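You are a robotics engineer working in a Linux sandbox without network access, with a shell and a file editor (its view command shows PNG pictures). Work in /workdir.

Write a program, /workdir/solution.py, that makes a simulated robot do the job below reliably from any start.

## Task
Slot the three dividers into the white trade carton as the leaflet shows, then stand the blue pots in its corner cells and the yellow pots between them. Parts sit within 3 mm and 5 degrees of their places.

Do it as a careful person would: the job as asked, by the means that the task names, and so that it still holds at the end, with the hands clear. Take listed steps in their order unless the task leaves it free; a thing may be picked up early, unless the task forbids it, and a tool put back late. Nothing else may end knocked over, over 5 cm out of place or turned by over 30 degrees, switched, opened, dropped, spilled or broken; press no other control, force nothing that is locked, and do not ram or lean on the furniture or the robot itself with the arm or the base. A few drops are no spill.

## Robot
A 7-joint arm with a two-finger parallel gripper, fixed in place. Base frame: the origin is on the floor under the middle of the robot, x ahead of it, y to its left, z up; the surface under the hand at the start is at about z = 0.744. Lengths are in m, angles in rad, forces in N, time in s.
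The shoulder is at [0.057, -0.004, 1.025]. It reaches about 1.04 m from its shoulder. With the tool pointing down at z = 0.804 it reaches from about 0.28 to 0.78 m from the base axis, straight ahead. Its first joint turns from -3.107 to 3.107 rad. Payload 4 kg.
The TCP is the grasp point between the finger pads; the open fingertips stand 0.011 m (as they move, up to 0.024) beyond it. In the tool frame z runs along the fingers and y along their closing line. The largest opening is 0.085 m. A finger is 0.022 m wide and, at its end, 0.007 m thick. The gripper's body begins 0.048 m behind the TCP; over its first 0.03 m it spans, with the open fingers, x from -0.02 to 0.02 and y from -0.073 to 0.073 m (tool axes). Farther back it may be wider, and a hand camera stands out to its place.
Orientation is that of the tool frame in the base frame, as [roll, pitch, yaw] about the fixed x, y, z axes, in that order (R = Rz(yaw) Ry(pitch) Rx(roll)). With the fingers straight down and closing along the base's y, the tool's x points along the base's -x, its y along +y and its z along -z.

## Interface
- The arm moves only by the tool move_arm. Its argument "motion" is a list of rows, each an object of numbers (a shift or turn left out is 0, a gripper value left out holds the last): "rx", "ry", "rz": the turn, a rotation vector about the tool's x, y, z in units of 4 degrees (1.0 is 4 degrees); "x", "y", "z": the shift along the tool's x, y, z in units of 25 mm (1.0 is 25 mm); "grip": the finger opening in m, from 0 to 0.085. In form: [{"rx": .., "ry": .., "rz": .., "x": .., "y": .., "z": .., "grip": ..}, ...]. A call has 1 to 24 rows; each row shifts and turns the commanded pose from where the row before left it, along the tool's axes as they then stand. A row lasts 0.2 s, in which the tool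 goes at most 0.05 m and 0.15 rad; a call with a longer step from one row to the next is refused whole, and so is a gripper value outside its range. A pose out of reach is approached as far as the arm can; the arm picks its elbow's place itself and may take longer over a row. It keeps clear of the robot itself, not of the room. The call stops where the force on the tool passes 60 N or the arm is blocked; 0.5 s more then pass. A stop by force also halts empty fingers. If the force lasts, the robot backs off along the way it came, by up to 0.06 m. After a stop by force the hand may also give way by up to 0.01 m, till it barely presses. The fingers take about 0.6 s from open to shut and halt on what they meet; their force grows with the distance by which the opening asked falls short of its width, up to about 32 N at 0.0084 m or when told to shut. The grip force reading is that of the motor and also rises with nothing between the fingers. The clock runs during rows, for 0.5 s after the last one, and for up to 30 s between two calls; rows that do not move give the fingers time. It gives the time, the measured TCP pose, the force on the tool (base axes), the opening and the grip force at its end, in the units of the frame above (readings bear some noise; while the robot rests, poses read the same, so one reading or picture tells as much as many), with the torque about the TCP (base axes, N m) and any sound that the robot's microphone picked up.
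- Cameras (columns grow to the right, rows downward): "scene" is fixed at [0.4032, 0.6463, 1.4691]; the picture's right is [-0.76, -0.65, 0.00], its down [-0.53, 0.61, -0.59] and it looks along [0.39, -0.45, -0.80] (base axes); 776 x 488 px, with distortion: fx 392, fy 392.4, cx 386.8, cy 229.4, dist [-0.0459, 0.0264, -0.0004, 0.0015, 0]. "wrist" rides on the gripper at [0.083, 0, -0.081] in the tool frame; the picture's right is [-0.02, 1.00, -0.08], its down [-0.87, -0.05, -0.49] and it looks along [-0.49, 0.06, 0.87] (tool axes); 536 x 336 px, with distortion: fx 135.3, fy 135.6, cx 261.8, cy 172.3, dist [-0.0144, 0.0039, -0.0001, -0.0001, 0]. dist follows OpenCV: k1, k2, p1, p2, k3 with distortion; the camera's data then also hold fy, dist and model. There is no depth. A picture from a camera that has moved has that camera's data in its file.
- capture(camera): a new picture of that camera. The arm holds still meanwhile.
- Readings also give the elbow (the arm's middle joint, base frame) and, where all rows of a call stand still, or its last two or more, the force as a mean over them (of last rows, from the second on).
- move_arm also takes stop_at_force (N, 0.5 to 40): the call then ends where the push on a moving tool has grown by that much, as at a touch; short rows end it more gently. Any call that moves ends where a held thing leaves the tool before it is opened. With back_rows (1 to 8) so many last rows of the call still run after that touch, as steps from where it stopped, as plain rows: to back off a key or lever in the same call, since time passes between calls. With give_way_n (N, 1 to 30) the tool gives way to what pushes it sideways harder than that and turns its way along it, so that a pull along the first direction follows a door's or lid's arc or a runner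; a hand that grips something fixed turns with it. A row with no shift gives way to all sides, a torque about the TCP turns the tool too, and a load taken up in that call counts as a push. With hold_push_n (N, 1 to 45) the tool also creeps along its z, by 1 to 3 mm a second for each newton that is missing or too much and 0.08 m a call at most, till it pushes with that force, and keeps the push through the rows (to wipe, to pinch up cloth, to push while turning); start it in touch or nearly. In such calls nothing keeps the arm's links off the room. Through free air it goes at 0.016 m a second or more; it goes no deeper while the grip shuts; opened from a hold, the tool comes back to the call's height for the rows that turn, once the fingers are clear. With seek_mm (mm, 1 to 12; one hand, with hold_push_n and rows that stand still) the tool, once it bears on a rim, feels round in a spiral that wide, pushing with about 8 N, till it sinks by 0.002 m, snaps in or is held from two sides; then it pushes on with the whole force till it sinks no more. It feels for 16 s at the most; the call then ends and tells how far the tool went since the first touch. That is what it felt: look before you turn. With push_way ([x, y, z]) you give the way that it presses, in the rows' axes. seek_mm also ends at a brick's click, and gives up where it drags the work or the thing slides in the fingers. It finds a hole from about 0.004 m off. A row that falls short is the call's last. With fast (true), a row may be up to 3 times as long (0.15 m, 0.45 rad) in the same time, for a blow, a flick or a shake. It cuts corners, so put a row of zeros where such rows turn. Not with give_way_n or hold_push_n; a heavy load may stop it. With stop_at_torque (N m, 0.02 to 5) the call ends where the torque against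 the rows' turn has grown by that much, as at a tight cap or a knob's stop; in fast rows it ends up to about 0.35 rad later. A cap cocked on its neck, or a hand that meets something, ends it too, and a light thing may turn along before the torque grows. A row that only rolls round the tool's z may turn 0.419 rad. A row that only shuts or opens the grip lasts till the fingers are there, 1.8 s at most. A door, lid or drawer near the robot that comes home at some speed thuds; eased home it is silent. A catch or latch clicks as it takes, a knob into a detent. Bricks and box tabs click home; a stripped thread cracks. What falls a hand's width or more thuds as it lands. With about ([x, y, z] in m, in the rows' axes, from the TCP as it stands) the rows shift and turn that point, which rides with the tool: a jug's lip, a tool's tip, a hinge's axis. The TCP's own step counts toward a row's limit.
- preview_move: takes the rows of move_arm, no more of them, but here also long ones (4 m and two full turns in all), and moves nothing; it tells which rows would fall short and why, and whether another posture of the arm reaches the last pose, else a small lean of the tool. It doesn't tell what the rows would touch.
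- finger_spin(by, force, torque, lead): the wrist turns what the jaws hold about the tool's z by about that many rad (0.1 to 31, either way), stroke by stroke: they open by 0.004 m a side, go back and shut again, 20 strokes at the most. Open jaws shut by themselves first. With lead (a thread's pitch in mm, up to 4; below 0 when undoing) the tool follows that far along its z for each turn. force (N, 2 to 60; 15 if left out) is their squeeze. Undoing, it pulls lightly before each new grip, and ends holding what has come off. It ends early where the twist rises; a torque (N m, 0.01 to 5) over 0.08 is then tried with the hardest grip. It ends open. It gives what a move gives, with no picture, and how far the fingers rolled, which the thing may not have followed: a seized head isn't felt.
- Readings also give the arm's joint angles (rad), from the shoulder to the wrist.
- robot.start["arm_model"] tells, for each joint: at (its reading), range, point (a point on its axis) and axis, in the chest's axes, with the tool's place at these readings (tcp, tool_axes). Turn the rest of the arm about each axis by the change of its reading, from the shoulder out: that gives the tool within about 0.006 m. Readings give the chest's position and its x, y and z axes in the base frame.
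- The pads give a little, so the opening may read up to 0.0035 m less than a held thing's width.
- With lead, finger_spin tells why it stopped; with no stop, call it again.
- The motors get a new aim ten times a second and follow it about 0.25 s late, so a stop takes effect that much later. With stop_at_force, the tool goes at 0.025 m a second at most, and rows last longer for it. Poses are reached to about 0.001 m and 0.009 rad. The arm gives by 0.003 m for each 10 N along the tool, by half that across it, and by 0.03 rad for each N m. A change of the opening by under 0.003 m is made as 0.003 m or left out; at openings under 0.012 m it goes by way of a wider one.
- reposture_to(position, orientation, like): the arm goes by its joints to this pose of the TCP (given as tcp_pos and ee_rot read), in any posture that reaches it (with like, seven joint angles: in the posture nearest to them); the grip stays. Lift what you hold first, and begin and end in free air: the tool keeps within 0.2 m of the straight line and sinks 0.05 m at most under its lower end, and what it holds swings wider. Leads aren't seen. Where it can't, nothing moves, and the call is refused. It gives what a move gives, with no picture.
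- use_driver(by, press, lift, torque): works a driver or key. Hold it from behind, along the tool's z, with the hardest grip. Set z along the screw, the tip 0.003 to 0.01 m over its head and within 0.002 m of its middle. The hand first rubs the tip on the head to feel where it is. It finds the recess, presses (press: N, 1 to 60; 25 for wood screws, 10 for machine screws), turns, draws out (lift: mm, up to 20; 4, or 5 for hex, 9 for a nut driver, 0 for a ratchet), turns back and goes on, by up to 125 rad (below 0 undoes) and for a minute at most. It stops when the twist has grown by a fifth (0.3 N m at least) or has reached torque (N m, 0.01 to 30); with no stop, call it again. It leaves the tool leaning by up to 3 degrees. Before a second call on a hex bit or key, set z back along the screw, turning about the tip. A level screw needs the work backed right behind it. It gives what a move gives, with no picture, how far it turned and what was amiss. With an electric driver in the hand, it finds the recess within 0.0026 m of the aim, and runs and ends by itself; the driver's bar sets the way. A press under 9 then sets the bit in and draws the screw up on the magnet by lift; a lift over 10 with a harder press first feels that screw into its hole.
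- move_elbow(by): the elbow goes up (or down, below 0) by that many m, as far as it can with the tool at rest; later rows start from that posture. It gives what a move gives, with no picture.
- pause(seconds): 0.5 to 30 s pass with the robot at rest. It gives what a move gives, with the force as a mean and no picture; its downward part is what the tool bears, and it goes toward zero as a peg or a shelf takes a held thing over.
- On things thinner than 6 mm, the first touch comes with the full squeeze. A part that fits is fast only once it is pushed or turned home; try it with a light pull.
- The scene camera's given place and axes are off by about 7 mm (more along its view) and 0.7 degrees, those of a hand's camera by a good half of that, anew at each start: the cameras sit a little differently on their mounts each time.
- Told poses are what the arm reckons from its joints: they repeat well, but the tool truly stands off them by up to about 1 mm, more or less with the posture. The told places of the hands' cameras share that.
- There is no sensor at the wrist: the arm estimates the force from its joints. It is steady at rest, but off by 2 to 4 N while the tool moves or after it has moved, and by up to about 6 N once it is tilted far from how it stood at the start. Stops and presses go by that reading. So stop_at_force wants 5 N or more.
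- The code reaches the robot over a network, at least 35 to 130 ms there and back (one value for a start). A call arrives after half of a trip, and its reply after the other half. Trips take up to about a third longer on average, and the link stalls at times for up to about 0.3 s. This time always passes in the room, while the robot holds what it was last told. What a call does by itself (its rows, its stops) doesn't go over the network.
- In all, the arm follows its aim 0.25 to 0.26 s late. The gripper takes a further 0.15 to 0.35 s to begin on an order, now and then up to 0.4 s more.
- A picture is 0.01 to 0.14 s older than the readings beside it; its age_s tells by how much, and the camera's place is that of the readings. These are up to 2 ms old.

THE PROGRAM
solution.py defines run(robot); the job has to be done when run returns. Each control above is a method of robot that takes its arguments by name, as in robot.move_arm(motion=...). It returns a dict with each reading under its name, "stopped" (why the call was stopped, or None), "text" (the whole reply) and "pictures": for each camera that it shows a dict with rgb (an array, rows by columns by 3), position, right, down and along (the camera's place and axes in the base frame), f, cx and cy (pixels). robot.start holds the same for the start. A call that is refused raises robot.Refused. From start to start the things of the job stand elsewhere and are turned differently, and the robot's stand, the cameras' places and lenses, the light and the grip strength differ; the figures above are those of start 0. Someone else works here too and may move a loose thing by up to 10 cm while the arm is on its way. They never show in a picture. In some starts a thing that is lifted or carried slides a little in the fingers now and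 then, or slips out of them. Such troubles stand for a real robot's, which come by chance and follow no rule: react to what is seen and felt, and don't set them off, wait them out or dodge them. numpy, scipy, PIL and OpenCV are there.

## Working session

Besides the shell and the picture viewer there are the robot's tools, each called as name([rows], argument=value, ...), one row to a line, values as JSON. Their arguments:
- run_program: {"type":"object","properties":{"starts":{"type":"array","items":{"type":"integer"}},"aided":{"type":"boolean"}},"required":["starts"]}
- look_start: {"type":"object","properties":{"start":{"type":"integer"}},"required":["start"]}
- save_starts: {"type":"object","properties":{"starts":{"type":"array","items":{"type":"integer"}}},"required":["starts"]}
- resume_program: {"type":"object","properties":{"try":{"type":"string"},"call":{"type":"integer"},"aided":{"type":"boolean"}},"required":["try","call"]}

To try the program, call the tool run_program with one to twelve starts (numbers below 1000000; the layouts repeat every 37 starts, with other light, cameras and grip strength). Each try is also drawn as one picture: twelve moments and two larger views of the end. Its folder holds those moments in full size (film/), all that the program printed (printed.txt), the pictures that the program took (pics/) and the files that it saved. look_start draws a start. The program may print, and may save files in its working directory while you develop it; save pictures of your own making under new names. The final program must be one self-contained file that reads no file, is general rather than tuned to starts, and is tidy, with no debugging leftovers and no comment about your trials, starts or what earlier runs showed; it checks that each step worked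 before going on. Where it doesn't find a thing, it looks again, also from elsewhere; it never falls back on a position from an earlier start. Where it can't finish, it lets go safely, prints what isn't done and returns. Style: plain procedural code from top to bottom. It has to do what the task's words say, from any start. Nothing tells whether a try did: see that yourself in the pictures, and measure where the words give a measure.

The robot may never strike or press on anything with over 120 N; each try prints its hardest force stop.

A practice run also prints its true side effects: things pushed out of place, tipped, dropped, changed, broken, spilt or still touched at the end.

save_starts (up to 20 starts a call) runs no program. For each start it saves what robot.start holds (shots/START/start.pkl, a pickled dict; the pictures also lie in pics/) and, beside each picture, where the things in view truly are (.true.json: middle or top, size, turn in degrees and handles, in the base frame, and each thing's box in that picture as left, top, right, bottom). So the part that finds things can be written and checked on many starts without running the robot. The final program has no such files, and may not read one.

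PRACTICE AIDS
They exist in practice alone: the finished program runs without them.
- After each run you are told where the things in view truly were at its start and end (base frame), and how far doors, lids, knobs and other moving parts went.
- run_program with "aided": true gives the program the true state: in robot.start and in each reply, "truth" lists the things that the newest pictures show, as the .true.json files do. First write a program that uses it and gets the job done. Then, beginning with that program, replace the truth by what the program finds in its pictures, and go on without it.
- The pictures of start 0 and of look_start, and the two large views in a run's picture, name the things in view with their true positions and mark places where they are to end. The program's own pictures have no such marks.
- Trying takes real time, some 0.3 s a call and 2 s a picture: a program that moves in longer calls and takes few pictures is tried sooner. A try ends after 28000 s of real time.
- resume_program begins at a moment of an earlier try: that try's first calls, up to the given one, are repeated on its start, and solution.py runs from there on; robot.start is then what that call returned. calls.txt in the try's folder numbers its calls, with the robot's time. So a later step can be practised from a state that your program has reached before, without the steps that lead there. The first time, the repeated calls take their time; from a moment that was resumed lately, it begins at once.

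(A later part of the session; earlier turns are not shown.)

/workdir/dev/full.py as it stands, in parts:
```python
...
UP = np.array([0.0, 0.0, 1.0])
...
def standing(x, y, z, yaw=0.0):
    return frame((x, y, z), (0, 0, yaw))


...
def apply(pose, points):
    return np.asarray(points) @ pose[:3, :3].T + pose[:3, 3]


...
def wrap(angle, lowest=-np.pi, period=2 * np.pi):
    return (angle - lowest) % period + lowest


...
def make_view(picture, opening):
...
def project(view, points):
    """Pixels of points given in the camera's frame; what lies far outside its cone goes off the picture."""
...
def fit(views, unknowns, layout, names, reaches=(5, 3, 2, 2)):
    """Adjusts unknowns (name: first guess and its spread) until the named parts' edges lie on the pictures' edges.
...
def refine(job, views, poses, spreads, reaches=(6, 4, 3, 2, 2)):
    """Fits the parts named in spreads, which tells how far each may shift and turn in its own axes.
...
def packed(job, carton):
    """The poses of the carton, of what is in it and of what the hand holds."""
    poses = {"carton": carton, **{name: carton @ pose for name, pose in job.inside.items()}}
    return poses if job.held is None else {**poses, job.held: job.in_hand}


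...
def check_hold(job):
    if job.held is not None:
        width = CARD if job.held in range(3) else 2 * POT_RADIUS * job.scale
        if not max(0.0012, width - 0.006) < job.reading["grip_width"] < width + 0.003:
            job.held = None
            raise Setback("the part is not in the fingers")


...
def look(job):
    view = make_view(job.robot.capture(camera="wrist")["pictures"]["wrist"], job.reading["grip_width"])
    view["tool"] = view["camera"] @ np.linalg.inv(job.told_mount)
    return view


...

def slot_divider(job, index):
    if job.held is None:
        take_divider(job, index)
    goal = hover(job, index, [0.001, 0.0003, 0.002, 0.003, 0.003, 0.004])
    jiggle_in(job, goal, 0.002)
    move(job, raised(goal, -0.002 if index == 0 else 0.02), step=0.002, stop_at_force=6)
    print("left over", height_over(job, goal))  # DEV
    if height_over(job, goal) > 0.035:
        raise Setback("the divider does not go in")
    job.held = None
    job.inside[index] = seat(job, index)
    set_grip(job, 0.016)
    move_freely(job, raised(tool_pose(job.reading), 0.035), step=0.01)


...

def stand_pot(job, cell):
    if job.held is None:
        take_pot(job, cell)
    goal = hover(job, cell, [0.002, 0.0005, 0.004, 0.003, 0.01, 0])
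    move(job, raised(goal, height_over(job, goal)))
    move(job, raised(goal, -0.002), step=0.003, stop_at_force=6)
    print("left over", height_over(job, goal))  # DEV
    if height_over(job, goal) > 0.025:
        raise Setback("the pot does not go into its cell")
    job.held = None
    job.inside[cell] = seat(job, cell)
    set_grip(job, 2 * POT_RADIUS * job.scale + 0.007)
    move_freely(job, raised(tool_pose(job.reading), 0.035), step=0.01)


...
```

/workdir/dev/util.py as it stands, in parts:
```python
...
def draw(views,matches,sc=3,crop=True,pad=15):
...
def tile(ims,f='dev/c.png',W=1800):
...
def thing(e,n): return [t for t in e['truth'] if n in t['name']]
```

run_program(starts=[10,13,19,3,7,36,6,29], aided=true)

```text
start 10: the program ran to its end; ended at 462 s after 272 calls; force stops 0; side effects: none; picture: runs/009_start10/film.png
truly, at the start (base frame, m): white trade carton middle [0.625, 0.379, 0.76], turned 154.0 degrees; long divider middle [0.564, 0.588, 0.765], turned 98.0 degrees; short divider middle [0.528, 0.583, 0.765], turned 98.0 degrees; short divider middle [0.491, 0.578, 0.765], turned 98.0 degrees; blue tab pot middle [0.539, 0.181, 0.774], turned -9.0 degrees; blue tab pot middle [0.654, 0.167, 0.774], turned 90.0 degrees; blue tab pot middle [0.689, 0.126, 0.774], turned 163.0 degrees; blue tab pot middle [0.6, 0.129, 0.774], turned 29.0 degrees; yellow sleeve pot middle [0.596, 0.237, 0.774], turned -83.0 degrees; yellow sleeve pot middle [0.647, 0.063, 0.774], turned 55.0 degrees; divider block middle [0.528, 0.583, 0.743], turned -82.0 degrees
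truly, at the end (base frame, m): white trade carton middle [0.626, 0.38, 0.76], turned 154.0 degrees; long divider middle [0.626, 0.38, 0.761], turned -26.0 degrees; short divider middle [0.604, 0.391, 0.761], turned 64.0 degrees; short divider middle [0.648, 0.369, 0.761], turned 64.0 degrees; blue tab pot middle [0.658, 0.339, 0.773], turned -12.0 degrees; blue tab pot middle [0.57, 0.378, 0.773], turned 93.0 degrees; blue tab pot middle [0.682, 0.38, 0.773], turned 79.0 degrees; blue tab pot middle [0.593, 0.426, 0.773], turned 53.0 degrees; yellow sleeve pot middle [0.637, 0.405, 0.773], turned -90.0 degrees; yellow sleeve pot middle [0.617, 0.361, 0.773], turned 63.0 degrees; divider block middle [0.527, 0.583, 0.743], turned -82.0 degrees; grey pot tray middle [0.623, 0.155, 0.741], turned -49.0 degrees; trade pack leaflet middle [0.882, 0.316, 0.866], turned -80.0 degrees; bag sealer leaflet middle [0.791, 0.759, 0.866], turned -82.0 degrees

start 13: the program ran to its end; ended at 460 s after 287 calls; force stops 0; side effects: none; picture: runs/009_start13/film.png
truly, at the start (base frame, m): white trade carton middle [0.647, 0.296, 0.761], turned -69.0 degrees; long divider middle [0.623, 0.508, 0.766], turned 89.0 degrees; short divider middle [0.584, 0.509, 0.766], turned 89.0 degrees; short divider middle [0.546, 0.509, 0.766], turned 89.0 degrees; blue tab pot middle [0.547, 0.123, 0.775], turned -87.0 degrees; blue tab pot middle [0.633, 0.049, 0.775], turned -134.0 degrees; blue tab pot middle [0.653, -0.035, 0.775], turned -101.0 degrees; blue tab pot middle [0.561, 0.048, 0.775], turned 159.0 degrees; yellow sleeve pot middle [0.639, 0.139, 0.775], turned -53.0 degrees; yellow sleeve pot middle [0.563, -0.039, 0.775], turned 161.0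 degrees; grey pot tray middle [0.602, 0.049, 0.74], turned -82.0 degrees
truly, at the end (base frame, m): white trade carton middle [0.649, 0.297, 0.761], turned -70.0 degrees; long divider middle [0.649, 0.298, 0.762], turned 110.0 degrees; short divider middle [0.658, 0.275, 0.762], turned 20.0 degrees; short divider middle [0.64, 0.322, 0.762], turned 20.0 degrees; blue tab pot middle [0.644, 0.239, 0.775], turned -126.0 degrees; blue tab pot middle [0.655, 0.355, 0.775], turned -164.0 degrees; blue tab pot middle [0.691, 0.259, 0.775], turned -123.0 degrees; blue tab pot middle [0.606, 0.335, 0.775], turned 128.0 degrees; yellow sleeve pot middle [0.673, 0.307, 0.775], turned -86.0 degrees; yellow sleeve pot middle [0.625, 0.288, 0.775], turned 141.0 degrees; divider block middle [0.584, 0.508, 0.743], turned -91.0 degrees; trade pack leaflet middle [0.855, 0.23, 0.866], turned -75.0 degrees; grey pot tray middle [0.602, 0.049, 0.74], turned -82.0 degrees; new heater bar middle [0.485, 0.652, 0.753], turned -41.0 degrees; bag sealer leaflet middle [0.782, 0.68, 0.866], turned -77.0 degrees; spares board middle [0.463, 0.671, 0.742], turned -41.0 degrees

start 19: the program ran to its end; ended at 196 s after 124 calls; force stops 0; side effects: none; picture: runs/009_start19/film.png
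truly, at the start (base frame, m): white trade carton middle [0.614, 0.212, 0.768], turned -24.0 degrees; long divider middle [0.676, 0.439, 0.773], turned 119.0 degrees; short divider middle [0.642, 0.42, 0.773], turned 119.0 degrees; short divider middle [0.608, 0.401, 0.773], turned 119.0 degrees; blue tab pot middle [0.631, 0.021, 0.781], turned -116.0 degrees; blue tab pot middle [0.704, -0.037, 0.781], turned -42.0 degrees; blue tab pot middle [0.715, -0.12, 0.781], turned -4.0 degrees; blue tab pot middle [0.624, -0.06, 0.781], turned 63.0 degrees; yellow sleeve pot middle [0.697, 0.024, 0.781], turned -2.0 degrees; yellow sleeve pot middle [0.633, -0.138, 0.781], turned -133.0 degrees; green knob middle [0.556, -0.296, 0.759], turned 95.0 degrees; black comb middle [0.524, -0.41, 0.758], turned -175.0 degrees; comb board middle [0.564, -0.382, 0.748], turned -85.0 degrees; yellow clamp strip middle [0.607, -0.403, 0.761], turned -175.0 degrees; grid bar middle [0.691, -0.371, 0.763], turned -82.0 degrees; grid bar middle [0.735, -0.365, 0.763], turned -82.0 degrees
truly, at the end (base frame, m): white trade carton middle [0.614, 0.212, 0.768], turned -24.0 degrees; long divider middle [0.676, 0.439, 0.773], turned 119.0 degrees; short divider middle [0.642, 0.42, 0.773], turned 119.0 degrees; short divider middle [0.614, 0.213, 0.769], turned 156.0 degrees; blue tab pot middle [0.631, 0.021, 0.781], turned -116.0 degrees; blue tab pot middle [0.715, -0.12, 0.781], turned -4.0 degrees; blue tab pot middle [0.624, -0.06, 0.781], turned 63.0 degrees; divider block middle [0.642, 0.42, 0.749], turned -61.0 degrees; new heater bar middle [0.638, 0.652, 0.76], turned -86.0 degrees; spares board middle [0.636, 0.681, 0.748], turned -86.0 degrees; new cover middle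 [0.635, 0.71, 0.756], turned -86.0 degrees; bag sealer leaflet middle [0.9, 0.562, 0.872], turned -82.0 degrees; teal bag sealer middle [0.588, 0.816, 0.793], turned -80.0 degrees; trade pack leaflet middle [0.957, 0.112, 0.872], turned -85.0 degrees
truly, parts that move: bag sealer arm turns from 0 (shut) to 108 (open) degrees: 108 at the start, 108 to 108 on the way, 108 at the end

start 3: the program ran to its end; ended at 481 s after 290 calls; force stops 0; side effects: none; picture: runs/009_start3/film.png
truly, at the start (base frame, m): white trade carton middle [0.673, 0.125, 0.761], turned 17.0 degrees; long divider middle [0.723, 0.309, 0.766], turned 90.0 degrees; short divider middle [0.685, 0.309, 0.766], turned 90.0 degrees; short divider middle [0.647, 0.31, 0.766], turned 90.0 degrees; blue tab pot middle [0.49, -0.068, 0.775], turned -43.0 degrees; blue tab pot middle [0.559, -0.151, 0.775], turned -96.0 degrees; blue tab pot middle [0.564, -0.22, 0.775], turned -100.0 degrees; blue tab pot middle [0.493, -0.132, 0.775], turned -30.0 degrees; yellow sleeve pot middle [0.577, -0.074, 0.775], turned -98.0 degrees; yellow sleeve pot middle [0.483, -0.234, 0.775], turned -51.0 degrees; divider block middle [0.685, 0.309, 0.743], turned -90.0 degrees; new heater bar middle [0.644, 0.461, 0.756], turned -95.0 degrees; spares board middle [0.647, 0.493, 0.743], turned -95.0 degrees; new cover middle [0.65, 0.525, 0.751], turned -95.0 degrees
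truly, at the end (base frame, m): white trade carton middle [0.677, 0.129, 0.761], turned 18.0 degrees; long divider middle [0.678, 0.129, 0.762], turned 18.0 degrees; short divider middle [0.702, 0.137, 0.762], turned 108.0 degrees; short divider middle [0.654, 0.121, 0.762], turned 108.0 degrees; blue tab pot middle [0.623, 0.138, 0.774], turned -61.0 degrees; blue tab pot middle [0.732, 0.121, 0.774], turned -65.0 degrees; blue tab pot middle [0.636, 0.091, 0.774], turned -103.0 degrees; blue tab pot middle [0.718, 0.168, 0.774], turned -39.0 degrees; yellow sleeve pot middle [0.685, 0.108, 0.774], turned -117.0 degrees; yellow sleeve pot middle [0.672, 0.156, 0.774], turned -49.0 degrees; divider block middle [0.685, 0.309, 0.743], turned -90.0 degrees; trade pack leaflet middle [0.863, -0.074, 0.867], turned -102.0 degrees; bag sealer leaflet middle [0.937, 0.368, 0.867], turned -99.0 degrees; new heater bar middle [0.644, 0.461, 0.756], turned -95.0 degrees; spares board middle [0.647, 0.493, 0.743], turned -95.0 degrees; new cover middle [0.65, 0.525, 0.751], turned -95.0 degrees
truly, parts that move: bag sealer arm turns from 0 (shut) to 108 (open) degrees: 108 at the start, 108 to 108 on the way, 108 at the end

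start 7: the program ran to its end; ended at 294 s after 180 calls; force stops 0; side effects: the hand isn't clear of tc short0; picture: runs/009_start7/film.png
truly, at the start (base frame, m): white trade carton middle [0.641, 0.005, 0.768], turned 7.0 degrees; long divider middle [0.67, 0.218, 0.773], turned 68.0 degrees; short divider middle [0.635, 0.232, 0.773], turned 68.0 degrees; short divider middle [0.601, 0.245, 0.773], turned 68.0 degrees; blue tab pot middle [0.55, -0.155, 0.781], turned 72.0 degrees; blue tab pot middle [0.623, -0.251, 0.781], turned 118.0 degrees; blue tab pot middle [0.61, -0.314, 0.781], turned -109.0 degrees; blue tab pot middle [0.542, -0.233, 0.781], turned -96.0 degrees; yellow sleeve pot middle [0.642, -0.149, 0.781], turned 83.0 degrees; yellow sleeve pot middle [0.537, -0.306, 0.781], turned -98.0 degrees; divider block middle [0.635, 0.232, 0.75], turned -112.0 degrees
truly, at the end (base frame, m): white trade carton middle [0.641, 0.005, 0.768], turned 7.0 degrees; long divider middle [0.652, 0.226, 0.771], turned 68.0 degrees; short divider middle [0.632, 0.233, 0.773], turned 68.0 degrees; short divider middle [0.64, 0.005, 0.769], turned 7.0 degrees; blue tab pot middle [0.55, -0.155, 0.781], turned 72.0 degrees; blue tab pot middle [0.623, -0.251, 0.781], turned 118.0 degrees; blue tab pot middle [0.61, -0.314, 0.781], turned -109.0 degrees; blue tab pot middle [0.542, -0.233, 0.781], turned -96.0 degrees; yellow sleeve pot middle [0.642, -0.149, 0.781], turned 83.0 degrees; yellow sleeve pot middle [0.537, -0.306, 0.781], turned -98.0 degrees; divider block middle [0.634, 0.232, 0.75], turned -112.0 degrees; new heater bar middle [0.638, 0.419, 0.764], turned -86.0 degrees; spares board middle [0.635, 0.452,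 0.751], turned -86.0 degrees; new cover middle [0.633, 0.485, 0.759], turned -86.0 degrees; bag sealer leaflet middle [0.947, 0.304, 0.874], turned -102.0 degrees; teal bag sealer middle [0.75, 0.613, 0.801], turned -97.0 degrees

start 36: the program ran to its end; ended at 453 s after 275 calls; force stops 0; side effects: none; picture: runs/009_start36/film.png
truly, at the start (base frame, m): white trade carton middle [0.585, 0.366, 0.759], turned -82.0 degrees; long divider middle [0.464, 0.594, 0.764], turned 113.0 degrees; short divider middle [0.429, 0.58, 0.764], turned 113.0 degrees; short divider middle [0.394, 0.565, 0.764], turned 113.0 degrees; blue tab pot middle [0.587, 0.192, 0.772], turned -6.0 degrees; blue tab pot middle [0.695, 0.189, 0.772], turned -53.0 degrees; blue tab pot middle [0.736, 0.12, 0.772], turned -142.0 degrees; blue tab pot middle [0.621, 0.14, 0.772], turned 125.0 degrees; yellow sleeve pot middle [0.647, 0.238, 0.772], turned 50.0 degrees; yellow sleeve pot middle [0.65, 0.08, 0.772], turned 106.0 degrees; green knob middle [0.542, -0.135, 0.75], turned 98.0 degrees; black comb middle [0.522, -0.248, 0.748], turned -172.0 degrees; comb board middle [0.555, -0.219, 0.739], turned -82.0 degrees; yellow clamp strip middle [0.594, -0.238, 0.752], turned -172.0 degrees; grid bar middle [0.705, -0.101, 0.753], turned -112.0 degrees
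truly, at the end (base frame, m): white trade carton middle [0.586, 0.365, 0.759], turned -81.0 degrees; long divider middle [0.586, 0.365, 0.76], turned 99.0 degrees; short divider middle [0.59, 0.34, 0.76], turned -171.0 degrees; short divider middle [0.582, 0.39, 0.76], turned -171.0 degrees; blue tab pot middle [0.568, 0.312, 0.772], turned 28.0 degrees; blue tab pot middle [0.6, 0.42, 0.772], turned -16.0 degrees; blue tab pot middle [0.551, 0.413, 0.772], turned -98.0 degrees; blue tab pot middle [0.618, 0.318, 0.772], turned 161.0 degrees; yellow sleeve pot middle [0.559, 0.363, 0.772], turned 82.0 degrees; yellow sleeve pot middle [0.611, 0.371, 0.772], turned 63.0 degrees; divider block middle [0.426, 0.578, 0.741], turned -67.0 degrees; grey pot tray middle [0.662, 0.16, 0.738], turned -61.0 degrees; trade pack leaflet middle [0.865, 0.318, 0.865], turned -68.0 degrees; new heater bar middle [0.496, 0.737, 0.752], turned -96.0 degrees; spares board middle [0.499, 0.766, 0.74], turned -96.0 degrees; new cover middle [0.502, 0.795, 0.749], turned -96.0 degrees

start 6: the program ran to its end; ended at 267 s after 157 calls; force stops 0; side effects: none; picture: runs/009_start6/film.png
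truly, at the start (base frame, m): white trade carton middle [0.636, 0.353, 0.761], turned -55.0 degrees; long divider middle [0.504, 0.553, 0.766], turned 116.0 degrees; short divider middle [0.47, 0.537, 0.766], turned 116.0 degrees; short divider middle [0.437, 0.52, 0.766], turned 116.0 degrees; blue tab pot middle [0.514, 0.177, 0.774], turned -23.0 degrees; blue tab pot middle [0.624, 0.118, 0.774], turned -106.0 degrees; blue tab pot middle [0.647, 0.052, 0.774], turned -85.0 degrees; blue tab pot middle [0.54, 0.103, 0.774], turned 177.0 degrees; yellow sleeve pot middle [0.591, 0.203, 0.774], turned -176.0 degrees; yellow sleeve pot middle [0.562, 0.025, 0.774], turned -42.0 degrees; divider block middle [0.47, 0.537, 0.744], turned -64.0 degrees
truly, at the end (base frame, m): white trade carton middle [0.636, 0.354, 0.761], turned -55.0 degrees; long divider middle [0.635, 0.354, 0.762], turned 125.0 degrees; short divider middle [0.47, 0.537, 0.766], turned 116.0 degrees; short divider middle [0.65, 0.334, 0.762], turned 35.0 degrees; blue tab pot middle [0.514, 0.177, 0.774], turned -23.0 degrees; blue tab pot middle [0.624, 0.118, 0.774], turned -106.0 degrees; blue tab pot middle [0.647, 0.052, 0.774], turned -85.0 degrees; blue tab pot middle [0.54, 0.103, 0.774], turned 177.0 degrees; yellow sleeve pot middle [0.591, 0.203, 0.774], turned -176.0 degrees; yellow sleeve pot middle [0.562, 0.025, 0.774], turned -42.0 degrees; divider block middle [0.47, 0.537, 0.744], turned -64.0 degrees; new heater bar middle [0.52, 0.725, 0.755], turned -64.0 degrees; spares board middle [0.507, 0.752, 0.743], turned -64.0 degrees; bag sealer leaflet middle [0.805, 0.748, 0.867], turned -77.0 degrees; trade pack leaflet middle [0.859, 0.274, 0.867], turned -74.0 degrees
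truly, parts that move: bag sealer arm turns from 0 (shut) to 108 (open) degrees: 108 at the start, 108 to 108 on the way, 108 at the end

start 29: the program ran to its end; ended at 542 s after 324 calls; force stops 0; side effects: none; picture: runs/009_start29/film.png
truly, at the start (base frame, m): white trade carton middle [0.517, 0.197, 0.768], turned -169.0 degrees; long divider middle [0.569, 0.391, 0.773], turned 108.0 degrees; short divider middle [0.531, 0.378, 0.773], turned 108.0 degrees; short divider middle [0.493, 0.366, 0.773], turned 108.0 degrees; blue tab pot middle [0.49, 0.043, 0.782], turned 68.0 degrees; blue tab pot middle [0.595, -0.02, 0.782], turned -136.0 degrees; blue tab pot middle [0.627, -0.092, 0.782], turned -76.0 degrees; blue tab pot middle [0.508, -0.053, 0.782], turned -58.0 degrees; yellow sleeve pot middle [0.551, 0.077, 0.782], turned -54.0 degrees; yellow sleeve pot middle [0.529, -0.118, 0.782], turned -150.0 degrees; green knob middle [0.417, -0.299, 0.758], turned 108.0 degrees; grid bar middle [0.561, -0.348, 0.76], turned -62.0 degrees; yellow clamp strip middle [0.486, -0.388, 0.761], turned -162.0 degrees; grid bar middle [0.595, -0.329, 0.76], turned -62.0 degrees; grid bar middle [0.63, -0.311, 0.76], turned -62.0 degrees; comb board middle [0.442, -0.378, 0.748], turned -72.0 degrees
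truly, at the end (base frame, m): white trade carton middle [0.518, 0.198, 0.768], turned -168.0 degrees; long divider middle [0.519, 0.198, 0.769], turned 12.0 degrees; short divider middle [0.546, 0.203, 0.769], turned 101.0 degrees; short divider middle [0.493, 0.193, 0.769], turned 102.0 degrees; blue tab pot middle [0.462, 0.214, 0.782], turned 29.0 degrees; blue tab pot middle [0.575, 0.183, 0.782], turned -168.0 degrees; blue tab pot middle [0.567, 0.237, 0.782], turned -100.0 degrees; blue tab pot middle [0.473, 0.165, 0.782], turned -86.0 degrees; yellow sleeve pot middle [0.526, 0.176, 0.782], turned -76.0 degrees; yellow sleeve pot middle [0.514, 0.226, 0.782], turned -170.0 degrees; divider block middle [0.53, 0.378, 0.749], turned -72.0 degrees; trade pack leaflet middle [0.793, 0.124, 0.872], turned -82.0 degrees; grey pot tray middle [0.549, -0.025, 0.747], turned -67.0 degrees; new heater bar middle [0.478, 0.546, 0.759], turned -83.0 degrees; spares board middle [0.475, 0.576, 0.748], turned -83.0 degrees; bag sealer leaflet middle [0.77, 0.584, 0.872], turned -77.0 degrees
```

```bash
cd /workdir; for d in runs/009_*; do echo "== $d"; grep -E 'SETBACK|STOP|CRASH|END|Error' $d/printed.txt | sed -e 's/stopped in row//; s/the force on the tool changed by as much as was asked; the commanded pose now lies on the r.\?/F/; s/slot_divider/sd/; s/stand_pot/sp/; s/\[[^]]*,[^]]*,[^]]*,[^]]*\]$//' | cut -c1-150 | uniq -c | head -16; grep 'left over' $d/printed.txt | awk '{printf "%.0f ",$3*1000}'; echo; done
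```

```text
== runs/009_start10
      1 [88] STOP sd/move  14: F[-0.9, 1.3, 1.7] [-0.2, -0.45, 0.19] 0.0029 
      1 [114] STOP sd/move  12: F[-0.6, -0.1, 2.1] [-0.21, -0.24, 0.12] 0.0029 
      1 END t 461.7 cpu 24.483001871 pics 73
-1 24 23 -3 -2 -2 -3 -1 -2 
== runs/009_start13
      1 [97] STOP sd/hover/travel/rise/move_freely/move  4: the held thing left the tool; the commanded pose is now the measured one [2.6, 0.6, -1.0] [-0.03, 
      1 SETBACK the part is not in the fingers
      1 [121] STOP sd/move  15: F[1.7, 0.3, 0.9] [-0.06, 0.21, 0.02] 0.0027 
      1 END t 460.2 cpu 22.863675127 pics 75
-0 24 23 0 -1 -2 -1 -2 -2 
== runs/009_start19
      6 SETBACK the part is not in the fingers
      1 CRASH Traceback (most recent call last):
      1 END t 195.9 cpu 15.618754984 pics 38
-0 
== runs/009_start29
      1 [55] STOP sd/move  3: F [0.2, 0.4, 1.1] [0.07, -0.11, 0.1] 0.0029 
      1 [81] STOP sd/move  16: F[1.4, -0.2, 1.9] [0.01, 0.34, 0.12] 0.0029 
      5 SETBACK the part is not in the fingers
      1 [162] STOP sd/move  16: F[-0.1, -1.3, 2.1] [0.25, 0.16, 0.01] 0.0029 
      1 [268] STOP sp/move  22: F[1.2, -0.1, 0.8] [0.18, 0.19, 0.21] 0.0436 
      1 END t 541.8 cpu 27.161765999 pics 87
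1 24 23 -2 -2 -2 -2 -2 -2 
== runs/009_start3
      3 SETBACK the part is not in the fingers
      1 [139] STOP sd/move  14: F[-1.0, -0.2, -1.2] [0.08, -0.06, 0.05] 0.0027 
      1 END t 481.1 cpu 22.198553394 pics 76
-1 21 24 -3 -2 -2 -2 -1 -1 
== runs/009_start36
      1 [70] STOP sd/hover/travel/rise/move_freely/move  4: the held thing left the tool; the commanded pose is now the measured one [0.4, -0.1, 0.1] [0.14, -
      1 SETBACK the part is not in the fingers
      1 [94] STOP sd/move  14: F[0.9, -0.1, -0.8] [0.01, 0.03, -0.05] 0.0027 
      1 [120] STOP sd/move  15: F[0.7, -1.0, 0.7] [0.3, 0.09, -0.07] 0.0027 
      1 END t 452.6 cpu 20.688883296 pics 72
-0 26 25 -1 -3 -1 -1 -1 -4 
== runs/009_start6
      6 SETBACK the part is not in the fingers
      1 CRASH Traceback (most recent call last):
      1 END t 267.2 cpu 21.271571932 pics 46
-1 23 
== runs/009_start7
      1 [43] STOP sd/hover/travel/rise/move_freely/move  5: the held thing left the tool; the commanded pose is now the measured one [0.6, 1.3, -1.2] [-0.16, 
      5 SETBACK the part is not in the fingers
      1 [111] STOP sd/move  23: F[0.0, 0.1, 1.2] [-0.13, 0.05, -0.08] 0.0029 
      6 SETBACK the part is not in the fingers
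      1 CRASH Traceback (most recent call last):
      1 END t 293.4 cpu 26.399884254 pics 53
7 
```

```bash
cd /workdir; cat > dev/lib.py <<'E'
from util import *
import full
from full import *
def load(d): return pickle.load(open('/workdir/runs/%s/log.pkl'%d,'rb'))
def jobof(e): return SimpleNamespace(reading=e['r'],**pickle.loads(pickle.dumps(e['job'])))
def viewof(e):
    v=make_view(e['pic'],e['r']['grip_width']);v['tool']=v['camera']@np.linalg.inv(e['job']['told_mount']);return v
def crop(e,P,r=0.12,W=440,label=''):
    v=viewof(e);c=apply(np.linalg.inv(v['tool']@e['job']['mount']),P);p=project(v,c);k=W/2/(r*v['focal'][0]/c[2])
    im=cv2.warpAffine(e['pic']['rgb'][...,::-1],np.array([[k,0,W/2-k*p[0]],[0,k,W/2-k*p[1]]]),(W,W),flags=cv2.INTER_CUBIC)
    cv2.putText(im,label,(5,15),0,0.5,(0,0,255),1);return im
E
cat > dev/t8.py <<'E'
from lib import *
ims=[]
for d,ks in (('19',[14,15]),('6',[-3,-2]),('29',[24,25]),('3',[14,15]),('7',[14,15,17,18])):
    L=load('009_start'+d)
    for k in ks:
        e=L[k];ims.append(crop(e,thing(e,'divider block')[0]['centre'],label='%s %d'%(d,k)))
        if d=='7': print([(t['centre'],t['tilt'],t['foot_top_z']) for t in thing(e,'long div')])
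tile(ims)
for d in ('7','13','36','3'):
    M=pickle.load(open('runs/009_start%s/moves.pkl'%d,'rb'))
    for i,m in enumerate(M):
        if m['stopped'] and 'left the tool' in m['stopped']: print(d,[ (x['tcp_pos'][2],x['t']) for x in M[i-2:i+1]],[(t['centre'],t['tilt']) for t in m['truth'] if 'divider' in t['name']])
E
python dev/t8.py
```

```text
[([0.67, 0.218, 0.773], 0, [0.749, 0.797])]
[([0.67, 0.218, 0.773], 0, [0.749, 0.797])]
[([0.652, 0.226, 0.771], 58, [0.757, 0.785])]
[([0.652, 0.226, 0.771], 58, [0.757, 0.785])]
7 [(0.7976, 60.4), (0.8142, 62.0), (0.8902, 63.5)] [([0.652, 0.226, 0.771], 58), ([0.632, 0.233, 0.773], 8), ([0.6, 0.246, 0.773], 0), ([0.634, 0.232, 0.75], 0)]
13 [(0.7921, 167.1), (0.8078, 168.9), (0.8703, 170.2)] [([0.649, 0.297, 0.762], 0), ([0.658, 0.274, 0.762], 1), ([0.546, 0.509, 0.766], 0), ([0.585, 0.509, 0.743], 0)]
36 [(0.7892, 129.5), (0.8055, 131.1), (0.8661, 132.3)] [([0.588, 0.366, 0.76], 0), ([0.424, 0.577, 0.764], 8), ([0.391, 0.564, 0.764], 0), ([0.426, 0.579, 0.741], 0)]
```

View /workdir/dev/c.png

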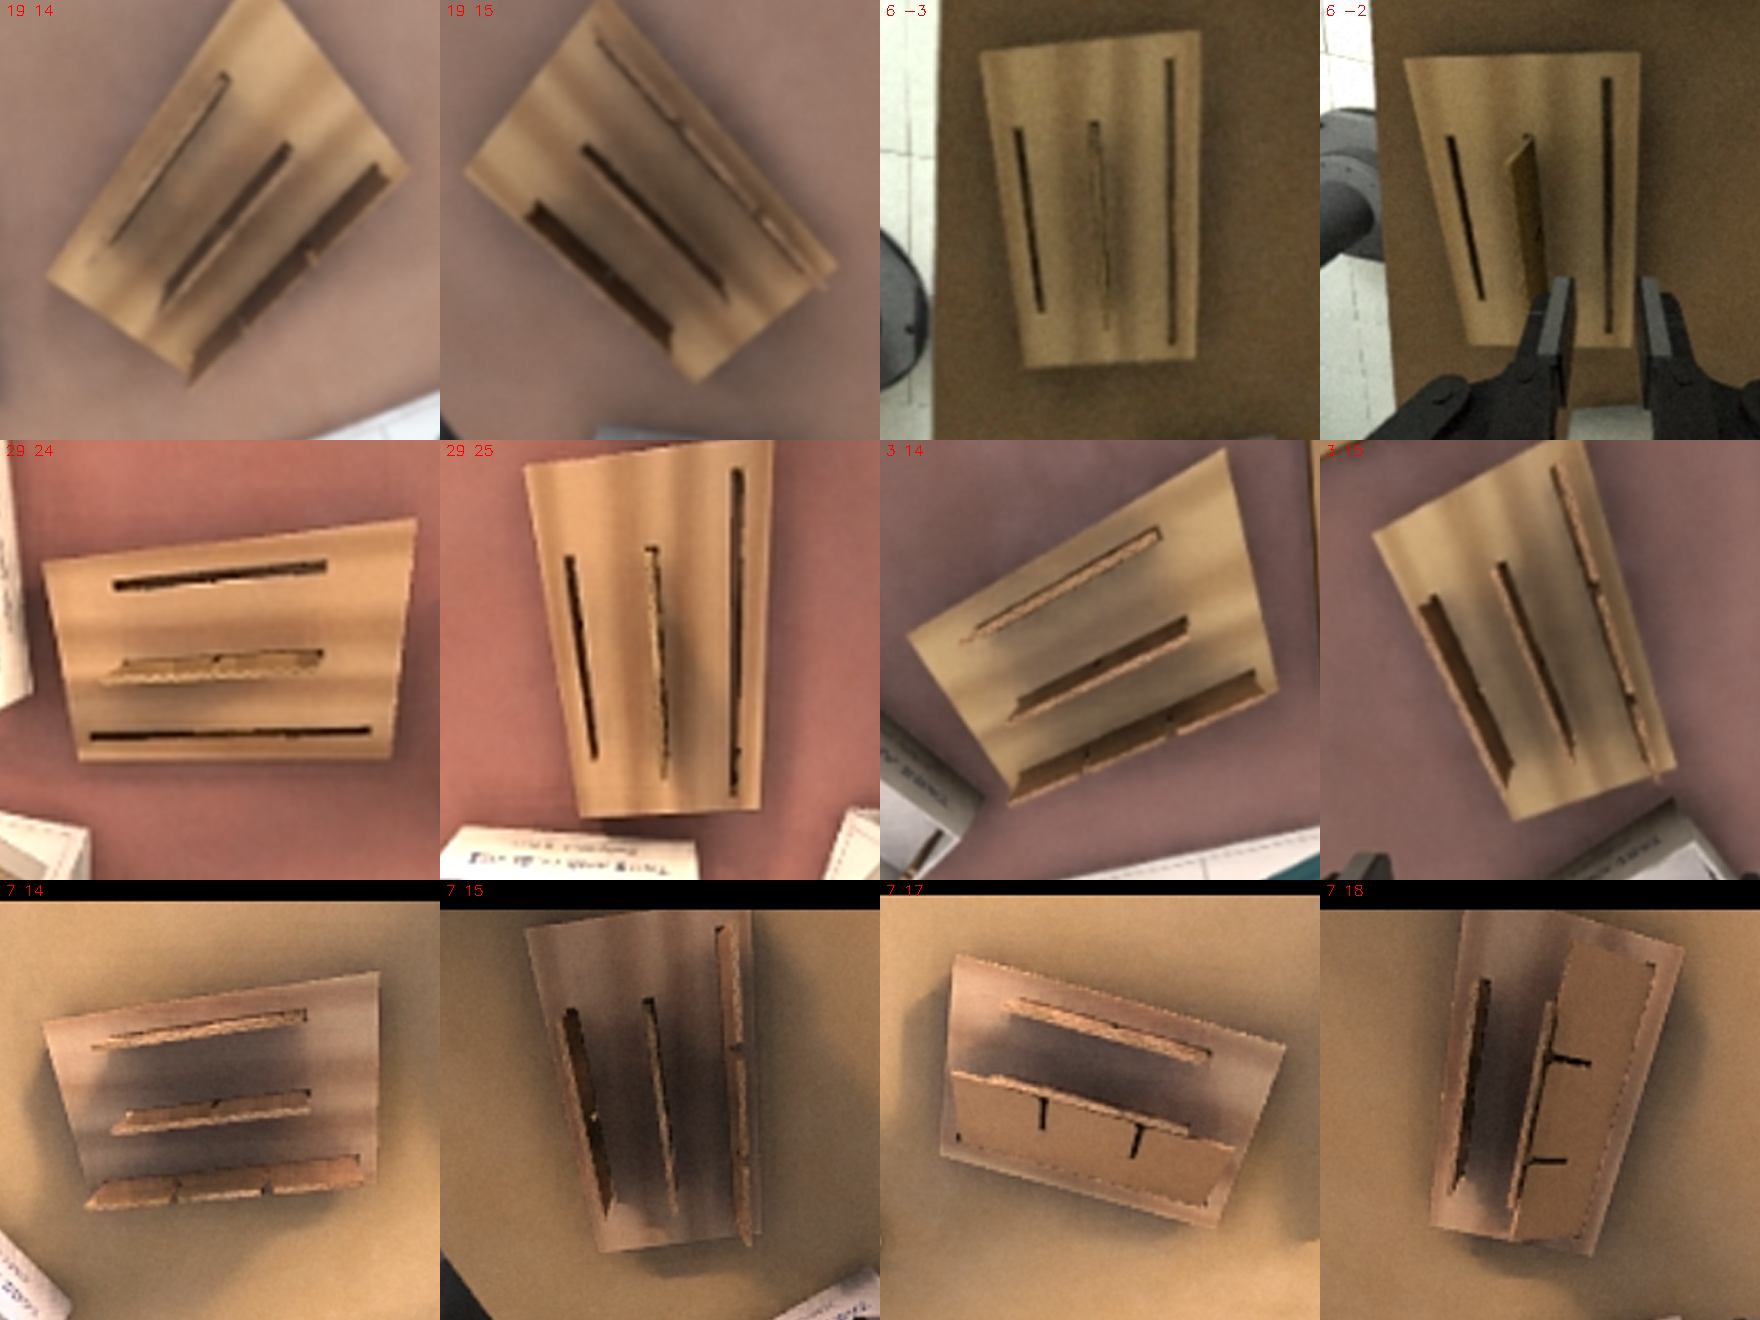

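```bash
cd /workdir; cat > dev/ev.py <<'E'
from lib import *
def score(T):
    c=[t for t in T if 'carton' in t['name']]
    if not c: return 'no carton'
    c=c[0];s=c['size'][0]/.156;o=[]
    for t in T:
        if not('pot' in t['name'].split()[-1] or 'divider' in t['name'].split()[-1]): continue
        p=apply(np.linalg.inv(standing(*c['centre'],np.radians(c['yaw']))),t['centre'])*1000
        if abs(p[0])>78 or abs(p[1])>52: continue
        n=t['name'][0]
        g={'l':(0,0),'s':(25.5,0),'y':(0,25.5),'b':(51,25.5)}[n]*np.sign(p[:2])*s
        o.append('%s%.1f'%(n,np.linalg.norm(p[:2]-g))+('/%dd'%wrap(t['yaw']-c['yaw'],-45,90) if n=='s' else '')+('/T%d'%t['tilt'] if t['tilt']>1 else '')+('/z%d'%((t['foot_top_z'][0]-c['foot_top_z'][0])*1000-4) if t['foot_top_z'][0]-c['foot_top_z'][0]>0.0055 else ''))
    return '%d: '%len(o)+' '.join(o)
if __name__=='__main__':
  for d in sorted(glob.glob('runs/%s_*'%sys.argv[1])):
    d=d[5:];L=load(d)
    P=open('runs/%s/printed.txt'%d).read().split('\n')
    print(d,score(L[-1]['truth']) if L[-1]['truth'] else '',[l.split()[2] for l in P if l.startswith('END')])
    for l in P:
        if l.startswith(('SETBACK','CRASH','Not done','NOTE')) or 'Error' in l or 'out of reach' in l or 'thud' in l: print('     ',l[:130])
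E
python dev/ev.py 008 | grep -v '^  '; python dev/ev.py 009 | grep -v '^  '
cat > dev/t9.py <<'E'
from lib import *
ims=[]
for d in ('008_start33','009_start10','009_start29'):
    L=load(d);E=[e for e in L if e['tag']=='stand_pot/hover/track_carton'][::2]
    for e in E:
        job=jobof(e);v=viewof(e);n=job.held
        r=refine(job,[v],packed(job,job.carton),{'carton':[.003,.003,0,0,0,.03],n:[0.002, 0.0005, 0.004, 0.003, 0.01, 0]})
        t=min(thing(e,' pot'),key=lambda t:np.linalg.norm(t['centre']-v['tool'][:3,3]))
        print(d,(apply(r.poses[n],UP*.0375*job.scale))*1000,apply(np.linalg.inv(v['tool']),t['centre'])*1000,t['tilt'],round(r.shares[n],2))
        if e is E[0] or e is E[-1]: ims+=draw([v],fit.last,3,pad=25)
tile(ims)
E
python dev/t9.py
```

```text
008_start1 9: l1.0 s1.3/0d s0.7/0d/T2 b0.8 b1.3 b1.2/z62 b1.3 y0.8 y1.0 ['431.9']
008_start33 9: l1.0 s1.0/0d s0.7/0d b1.2 b0.6/z63 b0.7 b4.2 y3.1 y1.3 ['457.9']
009_start10 9: l0.0 s0.3/0d s0.3/0d b2.9 b1.9 b1.3 b2.5 y3.0 y3.5 ['461.7']
009_start13 9: l1.0 s2.0/0d s1.1/0d b2.0 b1.5 b1.3 b2.0 y1.3 y0.3 ['460.2']
009_start19 1: s25.3/0d ['195.9']
009_start29 9: l1.0 s2.2/-1d s1.0/0d/T2 b1.7 b0.3 b3.4 b4.1 y4.6 y2.6 ['541.8']
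009_start3 9: l1.0 s1.4/0d s0.7/0d b1.2 b0.3 b1.7 b1.4 y2.6 y4.3 ['481.1']
009_start36 9: l0.0 s0.3/0d s0.3/0d b1.2 b3.3 b3.5 b1.6 y3.0 y2.1 ['452.6']
009_start6 2: l1.0 s0.3/0d ['267.2']
009_start7 1: s23.7/0d ['293.4']
008_start33 [-5.01 -0.13 45.27] [ 0.2  -0.93 39.75] 2 0.68
008_start33 [-0.65 -0.08 42.16] [ 0.27 -0.89 40.  ] 0 0.64
008_start33 [-0.39  0.04 41.59] [ 0.26 -1.24 39.57] 0 0.54
008_start33 [-0.73 -0.02 42.13] [-0.82 -0.51 39.59] 0 0.75
008_start33 [-0.61  0.01 43.69] [ 4.67 -0.56 39.73] 1 0.62
008_start33 [-0.58  0.03 42.22] [-0.45 -0.64 40.07] 1 0.74
009_start10 [-4.38  0.   44.14] [ 1.53 -0.13 37.91] 1 0.71
009_start10 [-4.15 -0.11 43.93] [ 1.   -0.06 38.35] 1 0.71
009_start10 [-4.07 -0.04 40.41] [-2.52 -0.86 37.12] 0 0.57
009_start10 [-2.42  0.11 42.92] [ 2.5  -0.72 38.05] 0 0.32
009_start10 [-0.02  0.06 39.4 ] [ 1.68 -0.48 36.45] 0 0.5
009_start10 [ 0.39 -0.02 39.38] [ 1.26 -0.41 36.72] 1 0.57
009_start29 [-3.71 -0.03 45.68] [ 1.26 -0.38 40.89] 0 0.67
009_start29 [-4.34  0.01 44.84] [-0.47 -0.16 40.4 ] 1 0.67
009_start29 [-3.86 -0.01 47.27] [ 1.55  0.36 41.48] 1 0.63
009_start29 [-0.82 -0.17 43.33] [ 1.06  0.1  40.38] 0 0.74
009_start29 [-0.4  -0.12 43.28] [ 1.16  0.31 40.47] 0 0.63
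009_start29 [-3.1   0.03 44.04] [ 0.28 -0.07 40.85] 0 0.59
```

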